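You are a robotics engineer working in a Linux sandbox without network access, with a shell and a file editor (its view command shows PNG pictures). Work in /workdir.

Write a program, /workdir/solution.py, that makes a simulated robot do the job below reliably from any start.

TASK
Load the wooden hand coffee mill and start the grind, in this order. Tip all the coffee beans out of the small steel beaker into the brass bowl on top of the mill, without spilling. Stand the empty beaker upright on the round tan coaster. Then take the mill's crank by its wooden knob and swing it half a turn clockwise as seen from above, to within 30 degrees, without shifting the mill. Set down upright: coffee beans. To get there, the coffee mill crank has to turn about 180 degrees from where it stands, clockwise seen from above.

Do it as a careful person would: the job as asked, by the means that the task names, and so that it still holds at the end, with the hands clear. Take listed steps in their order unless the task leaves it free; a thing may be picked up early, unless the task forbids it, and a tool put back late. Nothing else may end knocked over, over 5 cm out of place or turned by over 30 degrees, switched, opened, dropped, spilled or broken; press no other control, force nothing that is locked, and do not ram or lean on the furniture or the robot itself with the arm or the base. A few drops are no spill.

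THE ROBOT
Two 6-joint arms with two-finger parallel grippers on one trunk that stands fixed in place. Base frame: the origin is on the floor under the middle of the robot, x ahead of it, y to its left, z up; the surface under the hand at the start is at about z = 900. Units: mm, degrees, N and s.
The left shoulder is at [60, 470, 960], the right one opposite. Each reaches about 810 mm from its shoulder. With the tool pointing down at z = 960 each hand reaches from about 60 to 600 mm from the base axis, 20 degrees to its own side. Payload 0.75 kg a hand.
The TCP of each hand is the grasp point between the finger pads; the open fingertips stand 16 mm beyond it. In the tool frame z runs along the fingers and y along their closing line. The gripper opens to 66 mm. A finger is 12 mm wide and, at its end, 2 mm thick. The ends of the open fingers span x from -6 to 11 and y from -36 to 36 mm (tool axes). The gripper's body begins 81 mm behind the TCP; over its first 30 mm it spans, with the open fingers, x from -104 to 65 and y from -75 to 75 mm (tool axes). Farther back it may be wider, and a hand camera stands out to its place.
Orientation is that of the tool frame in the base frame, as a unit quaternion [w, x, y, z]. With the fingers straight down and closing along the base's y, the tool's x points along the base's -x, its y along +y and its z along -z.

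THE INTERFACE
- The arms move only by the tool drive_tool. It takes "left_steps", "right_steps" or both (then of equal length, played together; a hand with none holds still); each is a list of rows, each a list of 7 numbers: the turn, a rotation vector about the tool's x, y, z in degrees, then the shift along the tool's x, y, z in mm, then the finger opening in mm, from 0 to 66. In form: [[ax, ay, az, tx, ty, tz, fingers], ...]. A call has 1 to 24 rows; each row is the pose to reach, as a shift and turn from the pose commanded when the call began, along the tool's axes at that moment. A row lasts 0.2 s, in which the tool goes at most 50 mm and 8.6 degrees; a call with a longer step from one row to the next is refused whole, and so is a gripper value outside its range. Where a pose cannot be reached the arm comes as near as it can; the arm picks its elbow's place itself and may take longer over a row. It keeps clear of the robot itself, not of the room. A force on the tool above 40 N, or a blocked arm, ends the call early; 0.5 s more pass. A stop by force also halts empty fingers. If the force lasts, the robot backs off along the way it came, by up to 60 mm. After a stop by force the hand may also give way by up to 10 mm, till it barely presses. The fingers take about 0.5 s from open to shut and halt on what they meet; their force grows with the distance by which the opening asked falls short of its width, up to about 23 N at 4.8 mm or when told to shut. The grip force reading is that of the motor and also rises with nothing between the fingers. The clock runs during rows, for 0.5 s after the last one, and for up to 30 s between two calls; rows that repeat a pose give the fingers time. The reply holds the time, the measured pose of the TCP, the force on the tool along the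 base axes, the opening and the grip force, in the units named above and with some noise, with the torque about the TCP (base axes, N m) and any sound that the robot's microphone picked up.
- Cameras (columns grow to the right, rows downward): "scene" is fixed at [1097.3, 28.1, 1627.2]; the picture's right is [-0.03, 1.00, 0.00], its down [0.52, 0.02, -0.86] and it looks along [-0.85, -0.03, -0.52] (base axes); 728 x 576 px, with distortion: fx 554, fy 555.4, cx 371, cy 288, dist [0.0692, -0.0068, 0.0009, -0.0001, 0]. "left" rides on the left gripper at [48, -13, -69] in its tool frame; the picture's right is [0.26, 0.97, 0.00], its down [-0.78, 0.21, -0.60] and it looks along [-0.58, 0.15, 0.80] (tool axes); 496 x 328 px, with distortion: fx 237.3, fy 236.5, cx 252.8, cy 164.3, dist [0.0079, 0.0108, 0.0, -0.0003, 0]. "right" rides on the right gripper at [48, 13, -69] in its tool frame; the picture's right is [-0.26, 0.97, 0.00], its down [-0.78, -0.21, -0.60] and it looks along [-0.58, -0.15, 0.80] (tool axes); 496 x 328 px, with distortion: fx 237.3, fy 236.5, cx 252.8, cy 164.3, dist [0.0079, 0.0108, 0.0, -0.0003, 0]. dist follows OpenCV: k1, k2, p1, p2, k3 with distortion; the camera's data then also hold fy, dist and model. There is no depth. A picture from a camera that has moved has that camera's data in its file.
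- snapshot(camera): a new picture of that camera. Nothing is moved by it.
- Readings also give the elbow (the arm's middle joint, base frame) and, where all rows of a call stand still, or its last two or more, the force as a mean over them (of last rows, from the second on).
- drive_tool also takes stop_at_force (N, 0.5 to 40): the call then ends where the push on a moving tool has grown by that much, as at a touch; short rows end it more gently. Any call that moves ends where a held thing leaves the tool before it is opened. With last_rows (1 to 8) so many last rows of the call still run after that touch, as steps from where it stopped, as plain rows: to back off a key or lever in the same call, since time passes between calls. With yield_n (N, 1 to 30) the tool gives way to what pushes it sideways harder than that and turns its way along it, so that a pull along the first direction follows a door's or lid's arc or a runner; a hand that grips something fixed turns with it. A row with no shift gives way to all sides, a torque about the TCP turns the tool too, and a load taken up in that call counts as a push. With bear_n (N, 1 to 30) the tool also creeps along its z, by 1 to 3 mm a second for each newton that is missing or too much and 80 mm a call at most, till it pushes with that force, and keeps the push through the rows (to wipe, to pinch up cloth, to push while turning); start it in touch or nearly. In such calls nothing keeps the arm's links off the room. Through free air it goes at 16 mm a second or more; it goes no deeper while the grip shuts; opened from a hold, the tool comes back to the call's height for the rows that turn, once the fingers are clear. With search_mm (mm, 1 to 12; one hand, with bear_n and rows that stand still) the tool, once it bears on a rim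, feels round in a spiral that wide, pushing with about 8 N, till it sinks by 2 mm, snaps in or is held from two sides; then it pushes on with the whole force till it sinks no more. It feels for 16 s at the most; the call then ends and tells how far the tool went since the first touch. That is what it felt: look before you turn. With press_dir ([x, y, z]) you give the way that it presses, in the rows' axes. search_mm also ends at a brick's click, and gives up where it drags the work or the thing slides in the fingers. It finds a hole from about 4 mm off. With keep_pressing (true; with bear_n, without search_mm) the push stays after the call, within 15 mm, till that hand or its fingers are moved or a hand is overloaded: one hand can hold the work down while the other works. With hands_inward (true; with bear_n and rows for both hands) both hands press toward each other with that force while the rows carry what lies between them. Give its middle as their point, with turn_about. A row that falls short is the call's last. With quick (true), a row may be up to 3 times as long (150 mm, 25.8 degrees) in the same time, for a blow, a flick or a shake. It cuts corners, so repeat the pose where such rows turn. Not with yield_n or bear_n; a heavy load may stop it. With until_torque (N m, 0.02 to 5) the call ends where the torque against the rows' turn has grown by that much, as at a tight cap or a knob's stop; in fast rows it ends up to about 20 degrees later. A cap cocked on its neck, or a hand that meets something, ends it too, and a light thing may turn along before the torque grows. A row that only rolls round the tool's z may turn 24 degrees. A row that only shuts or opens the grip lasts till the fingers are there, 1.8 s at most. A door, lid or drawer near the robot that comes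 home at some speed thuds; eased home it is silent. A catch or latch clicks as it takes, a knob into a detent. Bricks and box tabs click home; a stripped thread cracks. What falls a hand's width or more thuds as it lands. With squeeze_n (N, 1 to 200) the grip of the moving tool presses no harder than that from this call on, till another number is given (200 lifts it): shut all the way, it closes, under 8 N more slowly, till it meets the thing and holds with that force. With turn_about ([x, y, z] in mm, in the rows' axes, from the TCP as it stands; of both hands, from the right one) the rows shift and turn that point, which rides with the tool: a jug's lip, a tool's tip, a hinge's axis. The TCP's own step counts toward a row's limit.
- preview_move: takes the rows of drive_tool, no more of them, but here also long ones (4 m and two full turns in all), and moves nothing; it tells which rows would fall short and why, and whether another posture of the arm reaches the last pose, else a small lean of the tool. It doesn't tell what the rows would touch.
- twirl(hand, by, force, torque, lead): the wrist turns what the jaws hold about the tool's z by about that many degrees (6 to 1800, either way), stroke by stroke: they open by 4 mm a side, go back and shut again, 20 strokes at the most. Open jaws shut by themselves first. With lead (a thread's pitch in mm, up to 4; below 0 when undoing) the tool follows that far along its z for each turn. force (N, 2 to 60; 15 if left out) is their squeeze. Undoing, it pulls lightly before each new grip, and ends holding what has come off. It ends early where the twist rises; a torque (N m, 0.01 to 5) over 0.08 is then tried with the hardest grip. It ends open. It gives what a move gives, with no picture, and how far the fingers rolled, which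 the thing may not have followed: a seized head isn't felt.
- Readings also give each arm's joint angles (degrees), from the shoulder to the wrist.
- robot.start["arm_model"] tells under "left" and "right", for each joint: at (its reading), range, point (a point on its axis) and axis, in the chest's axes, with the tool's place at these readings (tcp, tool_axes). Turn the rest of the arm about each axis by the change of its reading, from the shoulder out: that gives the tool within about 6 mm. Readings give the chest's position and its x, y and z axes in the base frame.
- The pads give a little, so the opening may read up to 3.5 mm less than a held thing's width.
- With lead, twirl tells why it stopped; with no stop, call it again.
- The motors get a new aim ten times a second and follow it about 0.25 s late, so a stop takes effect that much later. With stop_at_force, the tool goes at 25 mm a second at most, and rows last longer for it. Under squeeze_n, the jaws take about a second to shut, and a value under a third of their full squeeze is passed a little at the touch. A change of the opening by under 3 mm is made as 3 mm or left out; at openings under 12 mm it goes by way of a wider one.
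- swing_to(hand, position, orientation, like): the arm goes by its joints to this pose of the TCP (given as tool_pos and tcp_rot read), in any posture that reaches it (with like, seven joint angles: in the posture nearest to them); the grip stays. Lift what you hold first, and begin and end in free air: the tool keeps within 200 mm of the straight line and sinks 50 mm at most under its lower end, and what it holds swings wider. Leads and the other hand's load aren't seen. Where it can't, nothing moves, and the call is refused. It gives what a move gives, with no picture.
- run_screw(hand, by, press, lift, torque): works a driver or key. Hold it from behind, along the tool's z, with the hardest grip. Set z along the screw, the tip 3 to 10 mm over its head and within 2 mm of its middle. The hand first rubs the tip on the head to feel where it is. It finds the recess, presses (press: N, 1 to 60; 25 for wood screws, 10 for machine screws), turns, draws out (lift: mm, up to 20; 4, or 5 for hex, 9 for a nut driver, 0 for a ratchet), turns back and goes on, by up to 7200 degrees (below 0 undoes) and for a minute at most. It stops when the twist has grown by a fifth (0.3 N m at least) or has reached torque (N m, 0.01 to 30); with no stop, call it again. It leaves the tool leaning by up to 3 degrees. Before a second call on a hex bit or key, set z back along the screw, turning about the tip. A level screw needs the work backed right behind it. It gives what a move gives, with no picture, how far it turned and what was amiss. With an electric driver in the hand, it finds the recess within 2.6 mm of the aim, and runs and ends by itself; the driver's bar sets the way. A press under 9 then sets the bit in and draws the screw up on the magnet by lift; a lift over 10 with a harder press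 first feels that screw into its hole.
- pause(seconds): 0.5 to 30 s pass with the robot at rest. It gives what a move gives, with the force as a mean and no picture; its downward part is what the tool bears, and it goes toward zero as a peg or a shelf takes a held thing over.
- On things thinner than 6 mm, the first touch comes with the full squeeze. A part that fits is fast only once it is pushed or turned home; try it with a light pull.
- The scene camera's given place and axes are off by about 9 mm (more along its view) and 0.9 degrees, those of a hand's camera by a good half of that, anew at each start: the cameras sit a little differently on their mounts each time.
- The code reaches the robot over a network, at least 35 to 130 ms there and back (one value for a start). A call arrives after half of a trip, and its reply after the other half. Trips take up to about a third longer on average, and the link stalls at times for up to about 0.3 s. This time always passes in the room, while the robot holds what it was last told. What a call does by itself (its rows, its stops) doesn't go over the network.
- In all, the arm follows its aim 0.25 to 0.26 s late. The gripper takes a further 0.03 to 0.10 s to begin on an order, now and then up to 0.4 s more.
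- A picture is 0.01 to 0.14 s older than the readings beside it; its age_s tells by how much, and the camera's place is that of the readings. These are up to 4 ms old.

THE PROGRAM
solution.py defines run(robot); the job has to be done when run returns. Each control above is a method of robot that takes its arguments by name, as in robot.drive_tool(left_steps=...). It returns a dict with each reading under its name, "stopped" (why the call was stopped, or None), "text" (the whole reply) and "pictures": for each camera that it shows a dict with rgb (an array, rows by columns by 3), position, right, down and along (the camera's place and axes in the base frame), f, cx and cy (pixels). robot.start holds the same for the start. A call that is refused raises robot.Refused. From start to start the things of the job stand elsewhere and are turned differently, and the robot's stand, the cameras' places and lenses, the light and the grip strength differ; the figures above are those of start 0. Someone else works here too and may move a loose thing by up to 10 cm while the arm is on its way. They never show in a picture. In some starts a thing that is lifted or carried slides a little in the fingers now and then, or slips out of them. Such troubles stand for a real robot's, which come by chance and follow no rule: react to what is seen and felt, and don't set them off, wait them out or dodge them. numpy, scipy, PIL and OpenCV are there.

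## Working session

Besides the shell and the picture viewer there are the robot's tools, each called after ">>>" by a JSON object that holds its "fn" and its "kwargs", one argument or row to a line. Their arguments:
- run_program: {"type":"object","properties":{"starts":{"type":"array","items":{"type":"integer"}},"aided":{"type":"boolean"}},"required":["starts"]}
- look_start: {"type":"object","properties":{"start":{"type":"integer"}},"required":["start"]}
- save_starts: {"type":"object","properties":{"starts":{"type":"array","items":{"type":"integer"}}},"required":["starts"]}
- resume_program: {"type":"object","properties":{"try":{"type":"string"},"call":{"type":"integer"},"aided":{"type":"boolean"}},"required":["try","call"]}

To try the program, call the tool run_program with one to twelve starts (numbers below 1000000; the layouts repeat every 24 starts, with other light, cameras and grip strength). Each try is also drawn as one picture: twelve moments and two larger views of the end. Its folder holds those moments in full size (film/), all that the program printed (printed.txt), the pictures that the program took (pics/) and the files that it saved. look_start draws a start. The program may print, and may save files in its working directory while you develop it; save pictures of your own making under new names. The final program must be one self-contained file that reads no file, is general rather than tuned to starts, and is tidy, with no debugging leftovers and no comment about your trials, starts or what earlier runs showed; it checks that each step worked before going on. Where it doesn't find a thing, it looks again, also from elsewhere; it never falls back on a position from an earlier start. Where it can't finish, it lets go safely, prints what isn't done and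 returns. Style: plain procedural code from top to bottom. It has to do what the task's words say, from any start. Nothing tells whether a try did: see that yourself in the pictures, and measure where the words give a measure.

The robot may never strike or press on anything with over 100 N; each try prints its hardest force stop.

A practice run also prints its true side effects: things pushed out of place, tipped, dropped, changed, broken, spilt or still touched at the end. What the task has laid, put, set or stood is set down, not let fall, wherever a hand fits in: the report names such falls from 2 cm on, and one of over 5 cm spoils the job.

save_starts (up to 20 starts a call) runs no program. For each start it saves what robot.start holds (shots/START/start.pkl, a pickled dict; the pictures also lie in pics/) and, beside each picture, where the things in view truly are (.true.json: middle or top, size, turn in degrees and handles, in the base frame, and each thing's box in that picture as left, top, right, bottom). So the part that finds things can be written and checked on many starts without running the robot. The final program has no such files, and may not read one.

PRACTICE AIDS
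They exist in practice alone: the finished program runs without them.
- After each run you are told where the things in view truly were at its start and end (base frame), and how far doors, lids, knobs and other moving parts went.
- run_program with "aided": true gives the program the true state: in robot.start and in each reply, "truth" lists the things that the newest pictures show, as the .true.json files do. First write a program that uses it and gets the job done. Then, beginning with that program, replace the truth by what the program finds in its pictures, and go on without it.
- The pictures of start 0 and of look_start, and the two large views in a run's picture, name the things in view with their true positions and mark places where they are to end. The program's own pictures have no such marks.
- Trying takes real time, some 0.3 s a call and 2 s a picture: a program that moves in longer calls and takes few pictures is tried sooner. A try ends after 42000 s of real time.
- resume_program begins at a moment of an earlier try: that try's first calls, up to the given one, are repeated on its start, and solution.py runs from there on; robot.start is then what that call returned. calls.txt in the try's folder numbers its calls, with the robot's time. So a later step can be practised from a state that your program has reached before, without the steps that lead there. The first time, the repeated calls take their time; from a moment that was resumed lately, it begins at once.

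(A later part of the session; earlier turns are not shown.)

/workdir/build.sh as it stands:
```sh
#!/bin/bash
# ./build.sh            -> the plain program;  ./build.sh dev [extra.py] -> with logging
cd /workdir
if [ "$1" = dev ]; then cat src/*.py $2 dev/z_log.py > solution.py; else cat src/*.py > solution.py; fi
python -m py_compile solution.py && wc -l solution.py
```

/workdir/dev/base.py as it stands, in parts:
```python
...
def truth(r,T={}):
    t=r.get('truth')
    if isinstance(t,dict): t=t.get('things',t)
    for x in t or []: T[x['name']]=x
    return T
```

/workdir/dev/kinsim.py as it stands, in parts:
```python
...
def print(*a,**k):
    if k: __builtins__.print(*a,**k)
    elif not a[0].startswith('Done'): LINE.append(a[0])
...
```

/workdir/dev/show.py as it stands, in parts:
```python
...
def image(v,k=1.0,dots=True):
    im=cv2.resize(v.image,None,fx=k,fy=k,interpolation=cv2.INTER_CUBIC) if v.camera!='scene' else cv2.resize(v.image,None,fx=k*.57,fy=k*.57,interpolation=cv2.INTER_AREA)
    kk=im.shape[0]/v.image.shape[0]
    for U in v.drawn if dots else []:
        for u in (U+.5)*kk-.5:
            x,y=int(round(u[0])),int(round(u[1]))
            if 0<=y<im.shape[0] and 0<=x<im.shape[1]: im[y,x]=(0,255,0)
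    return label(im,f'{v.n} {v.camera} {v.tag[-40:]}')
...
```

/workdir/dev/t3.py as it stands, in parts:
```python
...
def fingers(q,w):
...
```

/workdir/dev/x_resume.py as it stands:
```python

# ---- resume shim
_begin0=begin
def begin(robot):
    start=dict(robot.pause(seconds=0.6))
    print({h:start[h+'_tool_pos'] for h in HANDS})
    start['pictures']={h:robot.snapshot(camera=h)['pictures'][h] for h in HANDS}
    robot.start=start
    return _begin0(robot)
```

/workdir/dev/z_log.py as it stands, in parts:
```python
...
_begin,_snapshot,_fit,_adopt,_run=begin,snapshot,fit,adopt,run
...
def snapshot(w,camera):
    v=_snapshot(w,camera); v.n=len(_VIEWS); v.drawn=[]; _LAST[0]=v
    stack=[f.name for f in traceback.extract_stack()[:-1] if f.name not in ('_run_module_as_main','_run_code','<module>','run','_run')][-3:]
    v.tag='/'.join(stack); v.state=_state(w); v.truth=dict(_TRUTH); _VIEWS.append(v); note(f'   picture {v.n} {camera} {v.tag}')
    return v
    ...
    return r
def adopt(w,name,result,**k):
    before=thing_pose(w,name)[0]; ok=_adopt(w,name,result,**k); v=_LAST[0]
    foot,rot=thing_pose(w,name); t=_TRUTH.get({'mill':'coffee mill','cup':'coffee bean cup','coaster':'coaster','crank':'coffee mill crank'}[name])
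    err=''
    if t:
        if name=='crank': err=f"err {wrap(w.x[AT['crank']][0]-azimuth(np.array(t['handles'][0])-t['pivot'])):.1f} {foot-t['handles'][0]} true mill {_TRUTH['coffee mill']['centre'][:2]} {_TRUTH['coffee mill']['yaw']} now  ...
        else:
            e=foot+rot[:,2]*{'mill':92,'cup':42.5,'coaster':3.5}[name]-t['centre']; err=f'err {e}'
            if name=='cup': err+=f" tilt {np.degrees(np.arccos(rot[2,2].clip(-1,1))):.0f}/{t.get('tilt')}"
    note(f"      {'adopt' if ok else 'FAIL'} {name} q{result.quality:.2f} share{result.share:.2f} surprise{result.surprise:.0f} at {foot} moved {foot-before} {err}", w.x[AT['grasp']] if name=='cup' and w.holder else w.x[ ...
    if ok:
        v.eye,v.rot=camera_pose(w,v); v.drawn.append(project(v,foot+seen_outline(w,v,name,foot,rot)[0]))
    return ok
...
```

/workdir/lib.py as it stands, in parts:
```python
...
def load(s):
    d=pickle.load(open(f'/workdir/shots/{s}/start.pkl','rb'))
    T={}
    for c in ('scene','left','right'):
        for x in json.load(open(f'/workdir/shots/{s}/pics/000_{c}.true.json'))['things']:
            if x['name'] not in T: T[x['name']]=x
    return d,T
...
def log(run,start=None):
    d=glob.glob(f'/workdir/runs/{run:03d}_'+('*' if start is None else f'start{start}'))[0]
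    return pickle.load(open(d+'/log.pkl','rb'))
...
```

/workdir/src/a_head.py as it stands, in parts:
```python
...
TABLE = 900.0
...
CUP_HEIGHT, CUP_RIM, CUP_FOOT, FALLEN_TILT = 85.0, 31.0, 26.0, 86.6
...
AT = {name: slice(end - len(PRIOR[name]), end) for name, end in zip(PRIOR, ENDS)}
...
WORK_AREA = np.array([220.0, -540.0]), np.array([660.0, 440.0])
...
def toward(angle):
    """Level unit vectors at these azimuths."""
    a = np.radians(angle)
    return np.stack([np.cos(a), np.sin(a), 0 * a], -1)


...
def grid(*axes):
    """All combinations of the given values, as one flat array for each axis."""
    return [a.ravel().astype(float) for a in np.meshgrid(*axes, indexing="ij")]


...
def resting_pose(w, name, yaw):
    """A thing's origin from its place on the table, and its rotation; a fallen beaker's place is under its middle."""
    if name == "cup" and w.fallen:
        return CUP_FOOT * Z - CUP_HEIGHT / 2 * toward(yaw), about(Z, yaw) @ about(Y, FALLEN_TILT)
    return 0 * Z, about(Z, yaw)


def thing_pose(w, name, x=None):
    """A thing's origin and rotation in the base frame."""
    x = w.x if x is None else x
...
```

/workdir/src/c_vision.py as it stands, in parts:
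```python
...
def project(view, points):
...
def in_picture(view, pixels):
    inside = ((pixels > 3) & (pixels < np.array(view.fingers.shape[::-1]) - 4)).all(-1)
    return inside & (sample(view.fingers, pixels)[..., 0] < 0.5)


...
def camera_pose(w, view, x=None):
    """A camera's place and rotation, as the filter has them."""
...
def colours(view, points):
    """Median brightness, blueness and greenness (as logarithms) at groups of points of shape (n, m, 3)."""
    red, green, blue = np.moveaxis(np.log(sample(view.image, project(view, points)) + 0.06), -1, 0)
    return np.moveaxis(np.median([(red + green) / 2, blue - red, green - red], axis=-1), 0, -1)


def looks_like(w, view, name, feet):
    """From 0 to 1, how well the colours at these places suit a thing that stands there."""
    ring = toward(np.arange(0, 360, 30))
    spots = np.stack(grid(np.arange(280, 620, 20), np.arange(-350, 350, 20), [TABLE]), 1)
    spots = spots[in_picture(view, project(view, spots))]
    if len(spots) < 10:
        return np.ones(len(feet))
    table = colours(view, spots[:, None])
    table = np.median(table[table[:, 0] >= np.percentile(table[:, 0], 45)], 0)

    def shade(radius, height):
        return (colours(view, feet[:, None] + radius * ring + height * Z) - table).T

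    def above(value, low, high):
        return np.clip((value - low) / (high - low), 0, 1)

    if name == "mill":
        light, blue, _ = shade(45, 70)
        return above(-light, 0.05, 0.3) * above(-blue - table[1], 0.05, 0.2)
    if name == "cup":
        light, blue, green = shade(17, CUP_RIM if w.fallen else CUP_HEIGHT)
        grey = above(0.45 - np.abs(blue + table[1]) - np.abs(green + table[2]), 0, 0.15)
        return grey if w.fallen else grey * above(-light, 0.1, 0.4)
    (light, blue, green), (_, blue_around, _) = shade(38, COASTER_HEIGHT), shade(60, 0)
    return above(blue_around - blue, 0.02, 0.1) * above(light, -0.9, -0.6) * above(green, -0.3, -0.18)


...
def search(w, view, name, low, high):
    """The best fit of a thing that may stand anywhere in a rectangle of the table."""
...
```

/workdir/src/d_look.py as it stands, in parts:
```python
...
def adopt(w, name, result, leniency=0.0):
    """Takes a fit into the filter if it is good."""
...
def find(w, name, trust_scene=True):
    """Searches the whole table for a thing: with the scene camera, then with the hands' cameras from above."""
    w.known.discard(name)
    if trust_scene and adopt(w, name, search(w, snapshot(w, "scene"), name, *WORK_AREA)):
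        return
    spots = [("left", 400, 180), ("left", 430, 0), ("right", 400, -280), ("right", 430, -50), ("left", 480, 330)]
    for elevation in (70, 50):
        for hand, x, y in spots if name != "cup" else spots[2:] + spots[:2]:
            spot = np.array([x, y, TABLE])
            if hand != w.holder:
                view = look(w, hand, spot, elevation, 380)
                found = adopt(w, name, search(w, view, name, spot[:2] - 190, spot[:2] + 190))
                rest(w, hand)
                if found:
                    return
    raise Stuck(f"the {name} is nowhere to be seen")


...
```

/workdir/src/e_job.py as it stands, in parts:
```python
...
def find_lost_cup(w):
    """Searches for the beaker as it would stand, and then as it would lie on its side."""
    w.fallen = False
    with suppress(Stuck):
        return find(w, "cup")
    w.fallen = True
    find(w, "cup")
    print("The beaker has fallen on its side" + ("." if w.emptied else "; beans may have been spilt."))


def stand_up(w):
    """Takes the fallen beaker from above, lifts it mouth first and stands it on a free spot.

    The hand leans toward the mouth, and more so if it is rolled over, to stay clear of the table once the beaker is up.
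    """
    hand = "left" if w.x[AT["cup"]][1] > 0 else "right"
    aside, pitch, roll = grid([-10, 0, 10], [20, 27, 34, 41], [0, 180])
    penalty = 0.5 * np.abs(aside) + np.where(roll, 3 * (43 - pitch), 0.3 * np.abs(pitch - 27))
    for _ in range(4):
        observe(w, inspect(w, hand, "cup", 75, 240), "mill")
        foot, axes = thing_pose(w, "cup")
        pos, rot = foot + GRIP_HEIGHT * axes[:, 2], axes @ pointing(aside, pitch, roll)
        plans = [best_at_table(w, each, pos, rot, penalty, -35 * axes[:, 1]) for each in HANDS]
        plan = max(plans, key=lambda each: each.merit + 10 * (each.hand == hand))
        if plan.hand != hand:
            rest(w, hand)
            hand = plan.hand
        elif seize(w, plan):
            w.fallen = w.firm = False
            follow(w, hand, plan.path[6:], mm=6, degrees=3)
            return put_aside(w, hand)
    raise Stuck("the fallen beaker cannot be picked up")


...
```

```bash
cd /workdir && W=185 ./lg 32 105 | grep -v poor | sed -n '/scene recover\/find_lost_cup/,$p' | awk '/adopt cup/{f=1} f' | head -75
```

```text
 adopt cup q0.61 sh1.00 su0 at [ 259.6 -367.1 925.9] moved [ 302.1 -367.1 -0.1] 
95 t282.1 rest/travel/swing r n0 pos[ 293.2 -472.7 1162.9] q[ -1 -20 90 1 110 1] w65.9 g0.1
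96 t283.6 look/travel/swing r n0 pos[ 240.2 -435.2 1076. ] q[ 6 -27 114 5 102 -8] w65.9 g0.0
 picture 25 right stand_up/inspect/look
 FAIL cup q0.33 sh1.00 su3 at [ 259.6 -367.1 925.9] moved [0. 0. 0.] 
99 t287.3 look/travel/swing r n0 pos[ 251.8 -448.8 1089.2] q[ 9 -25 109 -3 106 -51] w65.9 g0.0
 picture 26 right stand_up/inspect/look
 adopt cup q0.62 sh0.95 su0 at [ 224.9 -469.9 925.9] moved [ -34.7 -102.8 0.1] 
102 t291.1 seize/travel/swing r n0 pos[ 224.4 -394.2 1041.5] q[ 44 -26 122 -17 99 -49] w65.9 g0.1
103 t292.1 seize/travel/swing r n0 pos[ 223.3 -393.1 991.5] q[ 44 -24 130 -17 90 -46] w65.9 g0.0
 picture 27 right stand_up/seize/close_in
 FAIL cup q0.52 sh0.67 su15 at [ 224.9 -469.9 925.9] moved [0. 0. 0.] 
106 t294.6 recover/stand_up/seize r n1 pos[ 222.7 -393.6 989.4] q[ 44 -23 130 -17 89 -46] w65.9 g0.0
107 t295.8 look/travel/swing r n0 pos[ 197.6 -410.4 1073.2] q[ 42 -35 121 -14 104 -37] w65.9 g0.1
 picture 28 right stand_up/inspect/look
 FAIL cup q0.46 sh1.00 su1 at [ 224.9 -469.9 925.9] moved [0. 0. 0.] 
110 t299.3 look/travel/swing r n0 pos[ 211.2 -433.3 1089.2] q[ 27 -37 118 -10 102 -69] w65.9 g0.0
 picture 29 right stand_up/inspect/look
 FAIL cup q0.55 sh1.00 su5 at [ 224.9 -469.9 925.9] moved [0. 0. 0.] 
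113 t303.4 rest/travel/swing r n0 pos[ 293.6 -470.8 1161.8] q[ -1 -20 91 1 110 0] w65.9 g0.0
 picture 30 scene stand_up/inspect/find
 FAIL cup q0.48 sh0.80 su3 at [ 224.9 -469.9 925.9] moved [0. 0. 0.] 
116 t308.7 look/travel/swing r n0 pos[ 327.8 -343.6 1169.2] q[ 8 -14 88 27 101 40] w65.9 g0.2
 picture 31 right inspect/find/look
 adopt cup q0.60 sh1.00 su1 at [ 258.7 -370.3 925.9] moved [33.8 99.6 -0. ] 
119 t312.0 rest/travel/swing r n0 pos[ 295.6 -472.3 1158.1] q[ -1 -20 91 1 110 0] w65.9 g0.0
120 t313.3 look/travel/swing r n0 pos[ 236.8 -407.2 1100.6] q[ 16 -25 108 3 108 20] w65.9 g0.0
 picture 32 right stand_up/inspect/look
 FAIL cup q0.57 sh1.00 su1 at [ 258.7 -370.3 925.9] moved [0. 0. 0.] 
123 t317.6 look/travel/swing r n0 pos[ 240. -450.1 1114.6] q[ 18 -31 109 -11 105 -73] w65.9 g0.0
 picture 33 right stand_up/inspect/look
 adopt cup q0.64 sh1.00 su0 at [ 227. -410.2 926.1] moved [-31.7 -39.9 0.2] 
126 t322.3 look/travel/swing r n0 pos[ 191. -354. 1131.8] q[ 30 -32 106 11 108 41] w65.9 g0.0
 picture 34 right stand_up/inspect/look
 FAIL cup q0.38 sh1.00 su2 at [ 227. -410.2 926.1] moved [0. 0. 0.] 
129 t327.4 look/travel/swing r n0 pos[ 210.9 -393.3 1144.9] q[ 46 -40 109 -16 103 -98] w65.9 g0.1
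 picture 35 right stand_up/inspect/look
 adopt cup q0.59 sh1.00 su2 at [ 235.7 -414.1 926.2] moved [ 8.7 -3.9 0.1] 
132 t331.4 seize/travel/swing r n0 pos[ 230.3 -340.3 1037.2] q[ 50 -16 114 -14 101 -42] w65.9 g0.0
133 t332.4 seize/travel/swing r n0 pos[ 229.1 -341.3 988.1] q[ 50 -13 122 -14 91 -40] w65.9 g0.0
 picture 36 right stand_up/seize/close_in
 FAIL cup q0.50 sh0.62 su19 at [ 235.7 -414.1 926.2] moved [0. 0. 0.] 
136 t334.9 recover/stand_up/seize r n1 pos[ 229. -341.4 986.2] q[ 50 -13 122 -14 91 -40] w65.9 g0.0
137 t336.2 look/travel/swing r n0 pos[ 204.5 -363.6 1069.7] q[ 52 -29 117 -14 102 -41] w65.9 g0.1
 picture 37 right stand_up/inspect/look
 FAIL cup q0.45 sh1.00 su1 at [ 235.7 -414.1 926.2] moved [0. 0. 0.] 
140 t339.8 look/travel/swing r n0 pos[ 223.4 -381.7 1085.7] q[ 38 -30 114 -9 101 -71] w65.9 g0.1
 picture 38 right stand_up/inspect/look
 adopt cup q0.64 sh1.00 su3 at [ 234.1 -415.2 926.3] moved [-1.6 -1.1 0.1] 
143 t343.5 seize/travel/swing r n0 pos[ 228.3 -351.9 1042.2] q[ 50 -17 115 -15 102 -43] w65.9 g0.0
144 t344.5 seize/travel/swing r n0 pos[ 227.6 -350.5 992.5] q[ 50 -15 123 -15 92 -40] w65.9 g0.1
 picture 39 right stand_up/seize/close_in
 FAIL cup q0.57 sh0.71 su6 at [ 234.1 -415.2 926.3] moved [0. 0. 0.] 
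147 t346.9 recover/stand_up/seize r n1 pos[ 227.4 -350.5 991. ] q[ 50 -15 123 -15 92 -40] w65.9 g0.0
148 t348.3 look/travel/swing r n0 pos[ 201.7 -373.3 1072.5] q[ 51 -30 118 -15 103 -41] w65.9 g0.0
 picture 40 right stand_up/inspect/look
 FAIL cup q0.51 sh1.00 su1 at [ 234.1 -415.2 926.3] moved [0. 0. 0.] 
151 t351.9 look/travel/swing r n0 pos[ 218.7 -391.3 1088.1] q[ 38 -32 115 -10 102 -71] w65.9 g0.0
 picture 41 right stand_up/inspect/look
 FAIL cup q0.58 sh1.00 su5 at [ 234.1 -415.2 926.3] moved [0. 0. 0.] 
154 t356.1 rest/travel/swing r n0 pos[ 283.5 -475.3 1160.1] q[ -2 -20 92 1 112 -1] w65.9 g0.0
 picture 42 scene stand_up/inspect/find
 FAIL cup q0.48 sh0.80 su3 at [ 234.1 -415.2 926.3] moved [0. 0. 0.] 
157 t362.2 look/travel/swing r n0 pos[ 320.8 -351.6 1167.2] q[ 6 -15 89 27 103 39] w65.9 g0.0
 picture 43 right inspect/find/look
 adopt cup q0.58 sh1.00 su0 at [ 270.6 -366.3 925.9] moved [36.6 48.9 -0.3] 
160 t365.6 rest/travel/swing r n0 pos[ 284.4 -476.1 1159.1] q[ -3 -20 92 2 112 -1] w65.9 g0.1
161 t367.0 look/travel/swing r n0 pos[ 240.5 -410. 1102.1] q[ 15 -24 106 3 110 18] w65.9 g0.0
 picture 44 right stand_up/inspect/look
 FAIL cup q0.43 sh1.00 su1 at [ 270.6 -366.3 925.9] moved [0. 0. 0.] 
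164 t371.6 look/travel/swing r n0 pos[ 242.2 -452.5 1114. ] q[ 16 -30 108 -10 106 -74] w65.9 g0.0
 picture 45 right stand_up/inspect/look
 FAIL cup q0.58 sh1.00 su0 at [ 270.6 -366.3 925.9] moved [0. 0. 0.] 
167 t375.9 rest/travel/swing r n0 pos[ 284.8 -475.3 1158.1] q[ -3 -20 92 2 112 -1] w65.9 g0.0
168 t377.3 look/travel/swing r n0 pos[ 323. -351.2 1165.5] q[ 6 -15 90 28 103 39] w65.9 g0.1
```

View /workdir/runs/032_start105/film.png

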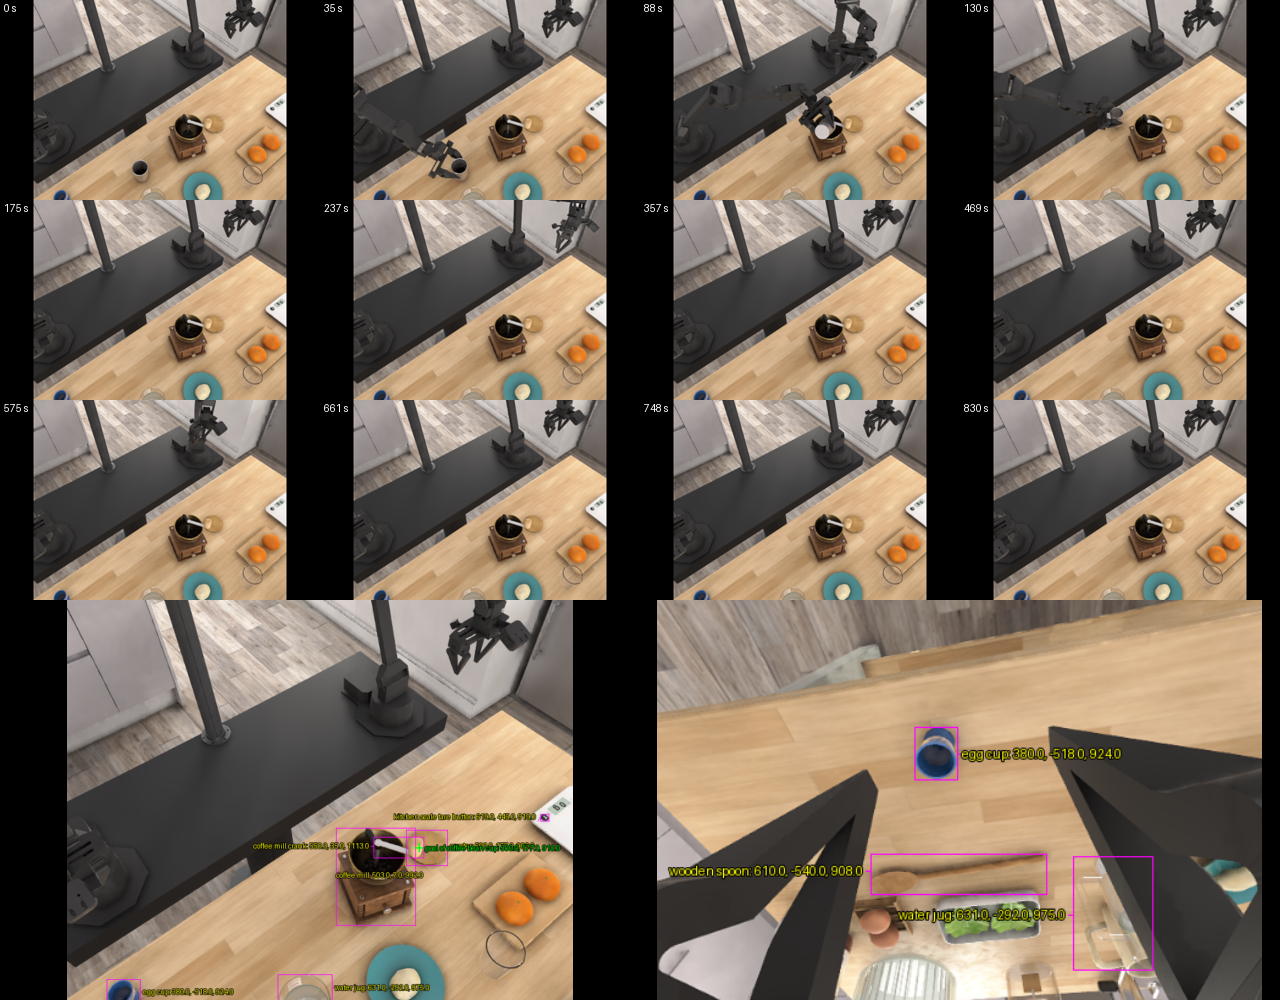

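```bash
cd /workdir && python - <<'EOF'
def sub(path, old, new, n=1):
    s=open(path).read()
    assert s.count(old)==n, (path, old, s.count(old))
    open(path,'w').write(s.replace(old,new))
sub('src/c_vision.py','''    if name == "cup":
        light, blue, green = shade(17, CUP_RIM if w.fallen else CUP_HEIGHT)
        grey = above(0.45 - np.abs(blue + table[1]) - np.abs(green + table[2]), 0, 0.15)
        return grey if w.fallen else grey * above(-light, 0.1, 0.4)
''','''    if name == "cup" and w.fallen:
        (light, blue, _), (_, blue_around, _) = shade(17, CUP_RIM), shade(65, 0)
        return above(blue - blue_around, 0.1, 0.2) * above(light, -0.9, -0.6)
    if name == "cup":
        light, blue, green = shade(17, CUP_HEIGHT)
        return above(-light, 0.1, 0.4) * above(0.45 - np.abs(blue + table[1]) - np.abs(green + table[2]), 0, 0.15)
''')
EOF
cat > dev/t36.py <<'EOF'
exec(open('/workdir/dev/off.py').read())
ring=toward(np.arange(0,360,30))
for run_,s in ((28,122),(28,3),(29,3),(29,1),(29,12),(29,105)):
    V=pickle.load(open(glob.glob(f'/workdir/runs/{run_:03d}_start{s}')[0]+'/log.pkl','rb'))[1]
    out=[]
    for v in V:
        t=v.truth.get('coffee bean cup')
        if not t or abs((t.get('tilt') or 0)-87)>2 or v.state.holder or 'close_in' in v.tag or v.n%2 and 'find_lost_cup/find/look' in v.tag: continue
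        w=v.state;v.image=v.image.astype(np.float32)/140;v.fingers=v.fingers.astype(np.float32);w.fallen=True
        v.eye,v.rot=camera_pose(w,v);c=np.r_[t['centre'][:2],TABLE][None]
        if not in_picture(v,project(v,c+30*Z+45*ring)).all(): continue
        spots = np.stack(grid(np.arange(280, 620, 20), np.arange(-350, 350, 20), [TABLE]), 1)
        spots = spots[in_picture(v, project(v, spots))]
        table = colours(v, spots[:, None]);table = np.median(table[table[:, 0] >= np.percentile(table[:, 0], 45)], 0)
        a=colours(v,c[:,None]+17*ring+31*Z)[0];b=colours(v,c[:,None]+65*ring)[0]
        out.append(f"{v.camera[0]}{a[1]-b[1]:.2f}/{a[0]-table[0]:.1f}")
    print(run_,s,*out)
EOF
python dev/t36.py
```

```text
28 122 r0.37/-0.1 r0.39/0.1 r0.37/0.0 s0.39/-0.2 r0.35/-0.2 s0.39/-0.2 r0.43/0.0 s0.36/-0.1 r0.39/0.0 s0.35/-0.1 r0.43/-0.1
28 3 s0.03/-0.1 r0.40/-0.0 s0.02/-0.1 r0.40/-0.0
29 3 s0.22/-0.2 s0.24/-0.2 r0.43/0.1 s0.06/-1.2 r0.39/0.0 s0.06/-1.2 r0.40/0.0 s0.01/-1.2 r0.44/0.0 l0.28/-0.3 s0.01/-1.2 r0.44/0.0 s0.07/-1.2 r0.39/0.1 s0.06/-1.2 r0.38/0.1
29 1 s0.40/-0.0 r0.40/0.0 s0.40/-0.0 r0.38/0.0 s0.44/-0.1 r0.36/-0.1 l0.35/-0.3 s0.43/-0.1 r0.41/0.0 s0.42/-0.0 r0.36/-0.2 s0.42/-0.0 r0.40/0.0
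29 12 s0.44/-0.0 r0.44/-0.1 l0.09/-0.7 s0.44/0.0 r0.43/-0.0 s0.41/-0.1 r0.40/-0.1 s0.41/-0.1 r0.42/-0.0 s0.42/-0.0 r0.35/-0.1 s0.42/-0.0 r0.40/0.0
29 105 s0.38/0.2 r0.35/0.0 s0.38/0.2 r0.36/0.2 s0.38/0.1 r0.30/-0.1 s0.38/0.2 r0.36/0.2 r0.33/-0.1 r0.38/-0.2 s0.40/-0.1 r0.34/-0.1 r0.29/-0.2 l0.35/0.2 s0.40/-0.1 r0.35/-0.1 l0.36/0.1 s0.40/-0.1 r0.36/-0.1
```

```bash
cd /workdir && cat > dev/t37.py <<'EOF'
exec(open('/workdir/dev/off.py').read())
mode=sys.argv[1]
for run_,s in (((28,122),(29,3),(29,12),(29,1)) if mode=='true' else ((32,105),(29,105))):
    V=pickle.load(open(glob.glob(f'/workdir/runs/{run_:03d}_start{s}')[0]+'/log.pkl','rb'))[1]
    out=[];last=0
    if mode!='true': V=V[12:60] if run_==32 else V[-70:]
    for v in V:
        t=v.truth.get('coffee bean cup')
        if v.state.holder or 'close_in' in v.tag: continue
        w=v.state;v.image=v.image.astype(np.float32)/140;v.fingers=v.fingers.astype(np.float32);w.fallen=True;w.known.discard('cup')
        v.eye,v.rot=camera_pose(w,v)
        if mode=='true':
            if not t or abs((t.get('tilt') or 0)-87)>2: continue
            c=np.r_[t['centre'][:2],TABLE][None]
            if not in_picture(v,project(v,c+30*Z+45*toward(np.arange(0,360,30)))).all(): continue
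            if v.camera=='scene' and not 'find_lost' in v.tag: continue
        elif v.camera=='scene':
            last+=1
            if last>2: continue
        if v.camera=='scene': lo,hi=WORK_AREA
        else:
            p=v.eye+v.rot[2]*(TABLE-v.eye[2])/v.rot[2,2];lo,hi=p[:2]-190,p[:2]+190
        r=search(w,v,'cup',lo,hi)
        e=np.linalg.norm(r.x[AT['cup']][:2]-t['centre'][:2]) if t and r.quality else -1
        out.append(f"{v.camera[0]}{r.quality:.2f}"+(f"/{e:.0f}" if mode=='true' else f"@{r.x[AT['cup']][:2].astype(int)}" if r.quality>.5 else ''))
    print(run_,s,*out,flush=True)
EOF
export OMP_NUM_THREADS=1; (timeout 560 python dev/t37.py true > /tmp/k1 2>&1 & timeout 560 python dev/t37.py false > /tmp/k2 2>&1; wait); cat /tmp/k1 /tmp/k2
```

```text
28 122 r0.87/8 r0.58/6 r0.87/9 r0.84/7 s0.81/8 r0.65/11 r0.71/11 s0.80/8 r0.72/10 s0.96/8 r0.91/7 r0.52/249 s0.95/8 r0.88/8
29 3 s0.78/5 r0.77/5 l0.51/521 s0.78/5 r0.63/6 s0.42/576 r0.66/10 r0.70/8 s0.42/576 r0.64/11 r0.65/9 s0.43/530 r0.73/9 r0.76/8 l0.50/600 s0.42/529 r0.71/10 r0.90/7 s0.43/569 r0.68/8 r0.79/7 s0.44/569 r0.70/8 r0.65/8
29 12 s0.89/2 r0.74/5 r0.76/6 l0.41/567 s0.89/2 r0.61/6 s0.88/1 r0.86/4 r0.86/6 s0.89/1 r0.87/3 s0.86/2 r0.67/4 r0.79/2 s0.87/2 r0.70/2
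29 1 s0.79/4 r0.67/4 r0.76/1 s0.79/4 r0.69/4 s0.70/2 r0.72/2 r0.76/3 r0.30/453 l0.50/553 l0.87/4 s0.70/2 r0.90/1 s0.79/3 r0.64/5 r0.77/1 s0.78/2 r0.72/5
32 105 s0.57@[302 407] r0.38 r0.39 l0.52@[640 416] l0.51@[634 414] l0.59@[528  98] r0.39 r0.57@[575 -89] l0.61@[589 424] l0.29 l0.55@[ 550 -198] s0.54@[302 406] r0.37 r0.39 r0.31 r0.43 r0.33 r0.34 r0.37 r0.28 r0.28 r0.00 r0.42 r0.19 r0.50@[ 267 -121] r0.00 r0.32 r0.34 r0.27 r0.58@[ 583 -255] r0.37 l0.50@[639 415] l0.49 r0.35 r0.34 l0.30 l0.50@[124 507] l0.49 l0.53@[259 543] l0.50
29 105 r0.40 l0.00 l0.34 l0.48 l0.00 s0.56@[307 410] r0.63@[ 595 -266] r0.50 l0.00 l0.27 l0.00 l0.30 r0.54@[ 621 -259] r0.35 r0.00 r0.00 l0.55@[234 235] l0.28 s0.52@[307 412] r0.59@[ 596 -268] r0.43 l0.00 l0.31 r0.58@[ 597 -266] r0.36 l0.00 l0.34 l0.26 l0.00 r0.62@[ 597 -267] r0.37 l0.00 l0.28 r0.55@[ 596 -267] r0.39 l0.00 l0.00 r0.54@[ 598 -264] r0.41 r0.00 r0.00 r0.00 r0.64@[ 600 -273] r0.39 r0.00 r0.00 r0.00 l0.45 l0.30 r0.57@[ 591 -278] r0.37 l0.52@[648 456] l0.33 l0.50 l0.00 l0.21 l0.00 l0.18 r0.60@[ 592 -278] r0.41 l0.52@[656 456] l0.33 l0.57@[573 113] r0.41 r0.42 l0.39
```

```bash
cd /workdir && python - <<'EOF'
def sub(path, old, new, n=1):
    s=open(path).read()
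    assert s.count(old)==n, (path, old, s.count(old))
    open(path,'w').write(s.replace(old,new))
D='src/d_look.py'
sub(D,'''    """Searches the whole table for a thing: with the scene camera, then with the hands' cameras from above."""
    w.known.discard(name)
    if trust_scene and adopt(w, name, search(w, snapshot(w, "scene"), name, *WORK_AREA)):
''','''    """Searches the whole table for a thing: with the scene camera, then with the hands' cameras from above.

    A fallen beaker has a plain outline that other things share, so it has to fit better.
    """
    w.known.discard(name)
    leniency = -0.08 if name == "cup" and w.fallen else 0.0
    if trust_scene and adopt(w, name, search(w, snapshot(w, "scene"), name, *WORK_AREA), leniency):
''')
sub(D,'search(w, view, name, spot[:2] - 190, spot[:2] + 190))','search(w, view, name, spot[:2] - 190, spot[:2] + 190), leniency)')
s=open('dev/z_log.py').read().replace('def adopt(w,name,result,**k):','def adopt(w,name,result,*a,**k):').replace('_adopt(w,name,result,**k)','_adopt(w,name,result,*a,**k)')
open('dev/z_log.py','w').write(s)
EOF
./build.sh dev dev/x_resume.py
```

```text
1702 solution.py
```

>>> {"fn": "resume_program", "kwargs": {
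  "try": "027_start122",
  "call": 33
}}

```text
start 122: the program ran to its end; ended at 450 s after 278 calls; force stops 0; side effects: none; picture: runs/033_start122/film.png
truly, at the start (base frame, mm): coffee bean cup middle [400.0, -291.0, 943.0], turned 157.0 degrees; coffee mill middle [466.0, -110.0, 992.0], turned 63.0 degrees; coaster middle [418.0, 123.0, 903.0], turned 155.0 degrees; coffee mill crank middle [516.0, -89.0, 1113.0], turned to 40.0 degrees (shut 0.0, open 360.0); egg cup middle [330.0, -596.0, 924.0], turned 90.0 degrees; water jug middle [581.0, -392.0, 975.0], turned -100.0 degrees; kitchen scale tare button middle [569.0, 345.0, 919.0], slid to -0.0 (shut 0.0, open 2.0); wooden spoon middle [560.0, -640.0, 908.0], turned -87.0 degrees; kitchen scale middle [655.0, 400.0, 909.0], turned -90.0 degrees
truly, at the end (base frame, mm): coffee bean cup middle [416.0, 127.0, 950.0], turned 161.0 degrees; coffee mill middle [466.0, -110.0, 992.0], turned 63.0 degrees; coaster middle [418.0, 123.0, 904.0], turned 155.0 degrees; coffee mill crank middle [417.0, -134.0, 1114.0], turned to 216.6 degrees (shut 0.0, open 360.0); egg cup middle [330.0, -596.0, 924.0], turned 90.0 degrees; water jug middle [581.0, -392.0, 975.0], turned -100.0 degrees; kitchen scale tare button middle [569.0, 345.0, 919.0], slid to -0.0 (shut 0.0, open 2.0); wooden spoon middle [560.0, -640.0, 908.0], turned -87.0 degrees; kitchen scale middle [655.0, 400.0, 909.0], turned -90.0 degrees
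truly, parts that move: coffee mill crank turns from 0 (shut) to 360 (open) degrees: 40 at the start, 40 to 216.6 on the way, 216.6 at the end; kitchen scale tare button slides from 0 (shut) to 2 (open) mm: -0 at the start, -0 to -0 on the way, -0 at the end; soda maker button slides from 0 (shut) to 12 (open) mm: -0 at the start, -0 to -0 on the way, -0 at the end
{'left': [297.7, 463.7, 1160.9], 'right': [307.6, -469.6, 1160.4]}
Trouble while trying to tip the beans into the mill: the cup is nowhere to be seen.
The beaker has fallen on its side; beans may have been spilt.
Done: the beans are in the mill, the beaker stands on the coaster and the crank is turned.
```

>>> {"fn": "resume_program", "kwargs": {
  "try": "024_start105",
  "call": 108
}}

```text
start 105: the program ran to its end; ended at 1411 s after 975 calls; force stops 0; side effects: bean cup tipped; bean cup was dropped, not set down; picture: runs/034_start105/film.png
truly, at the start (base frame, mm): coffee bean cup middle [492.0, -229.0, 943.0], turned 179.0 degrees; coffee mill middle [503.0, 7.0, 992.0], turned 71.0 degrees; coaster middle [500.0, 177.0, 903.0], turned 128.0 degrees; coffee mill crank middle [550.0, 35.0, 1113.0], turned to 40.0 degrees (shut 0.0, open 360.0); egg cup middle [380.0, -518.0, 924.0], turned 90.0 degrees; kitchen scale tare button middle [619.0, 445.0, 919.0], slid to -0.0 (shut 0.0, open 2.0); wooden spoon middle [610.0, -540.0, 908.0], turned -87.0 degrees; water jug middle [631.0, -292.0, 975.0], turned -100.0 degrees
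truly, at the end (base frame, mm): coffee mill middle [503.0, 7.0, 992.0], turned 71.0 degrees; coaster middle [500.0, 177.0, 903.0], turned 128.0 degrees; coffee mill crank middle [550.0, 35.0, 1113.0], turned to 40.0 degrees (shut 0.0, open 360.0); egg cup middle [380.0, -518.0, 924.0], turned 90.0 degrees; kitchen scale tare button middle [619.0, 445.0, 919.0], slid to -0.0 (shut 0.0, open 2.0); wooden spoon middle [610.0, -540.0, 908.0], turned -87.0 degrees; water jug middle [631.0, -292.0, 975.0], turned -100.0 degrees
truly, parts that move: coffee mill crank turns from 0 (shut) to 360 (open) degrees: 40 at the start, 40 to 40 on the way, 40 at the end; kitchen scale tare button slides from 0 (shut) to 2 (open) mm: -0 at the start, -0 to -0 on the way, -0 at the end
{'left': [292.3, 463.9, 1161.6], 'right': [292.3, -471.7, 1163.7]}
Trouble while trying to tip the beans into the mill: the cup is nowhere to be seen.
The beaker has fallen on its side; beans may have been spilt.
Trouble while trying to tip the beans into the mill: the cup cannot be made out.
Trouble while trying to tip the beans into the mill: the right hand finds no place to look from.
Trouble while trying to tip the beans into the mill: the cup cannot be made out.
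Trouble while trying to tip the beans into the mill: the cup cannot be made out.
Trouble while trying to tip the beans into the mill: the cup is nowhere to be seen.
The beaker has fallen on its side; beans may have been spilt.
Trouble while trying to tip the beans into the mill: the cup cannot be made out.
Trouble while trying to tip the beans into the mill: the cup cannot be made out.
Not done: tip the beans into the mill; stand the beaker on the coaster; swing the crank half a turn; check that the beaker is still in place.
```

```bash
cd /workdir && python - <<'EOF'
def sub(path, old, new, n=1):
    s=open(path).read()
    assert s.count(old)==n, (path, old, s.count(old))
    open(path,'w').write(s.replace(old,new))
E='src/e_job.py'
sub(E,'''    print("The beaker has fallen on its side" + ("." if w.emptied else "; beans may have been spilt."))
''','')
sub(E,'''            w.fallen = w.firm = False
''','''            print("The beaker had fallen on its side" + ("." if w.emptied else "; beans may have been spilt."))
            w.fallen = w.firm = False
''')
EOF
grep -c 'seize' runs/034_start105/log.txt; ./build.sh; awk 'length>120{print FILENAME": "FNR}' solution.py; grep -nE 'open\(|pickle|truth|note\(' solution.py; cp solution.py /tmp/solution_035.py; rm -rf /tmp/src_035; cp -r src /tmp/src_035
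```

```text
0
1630 solution.py
```

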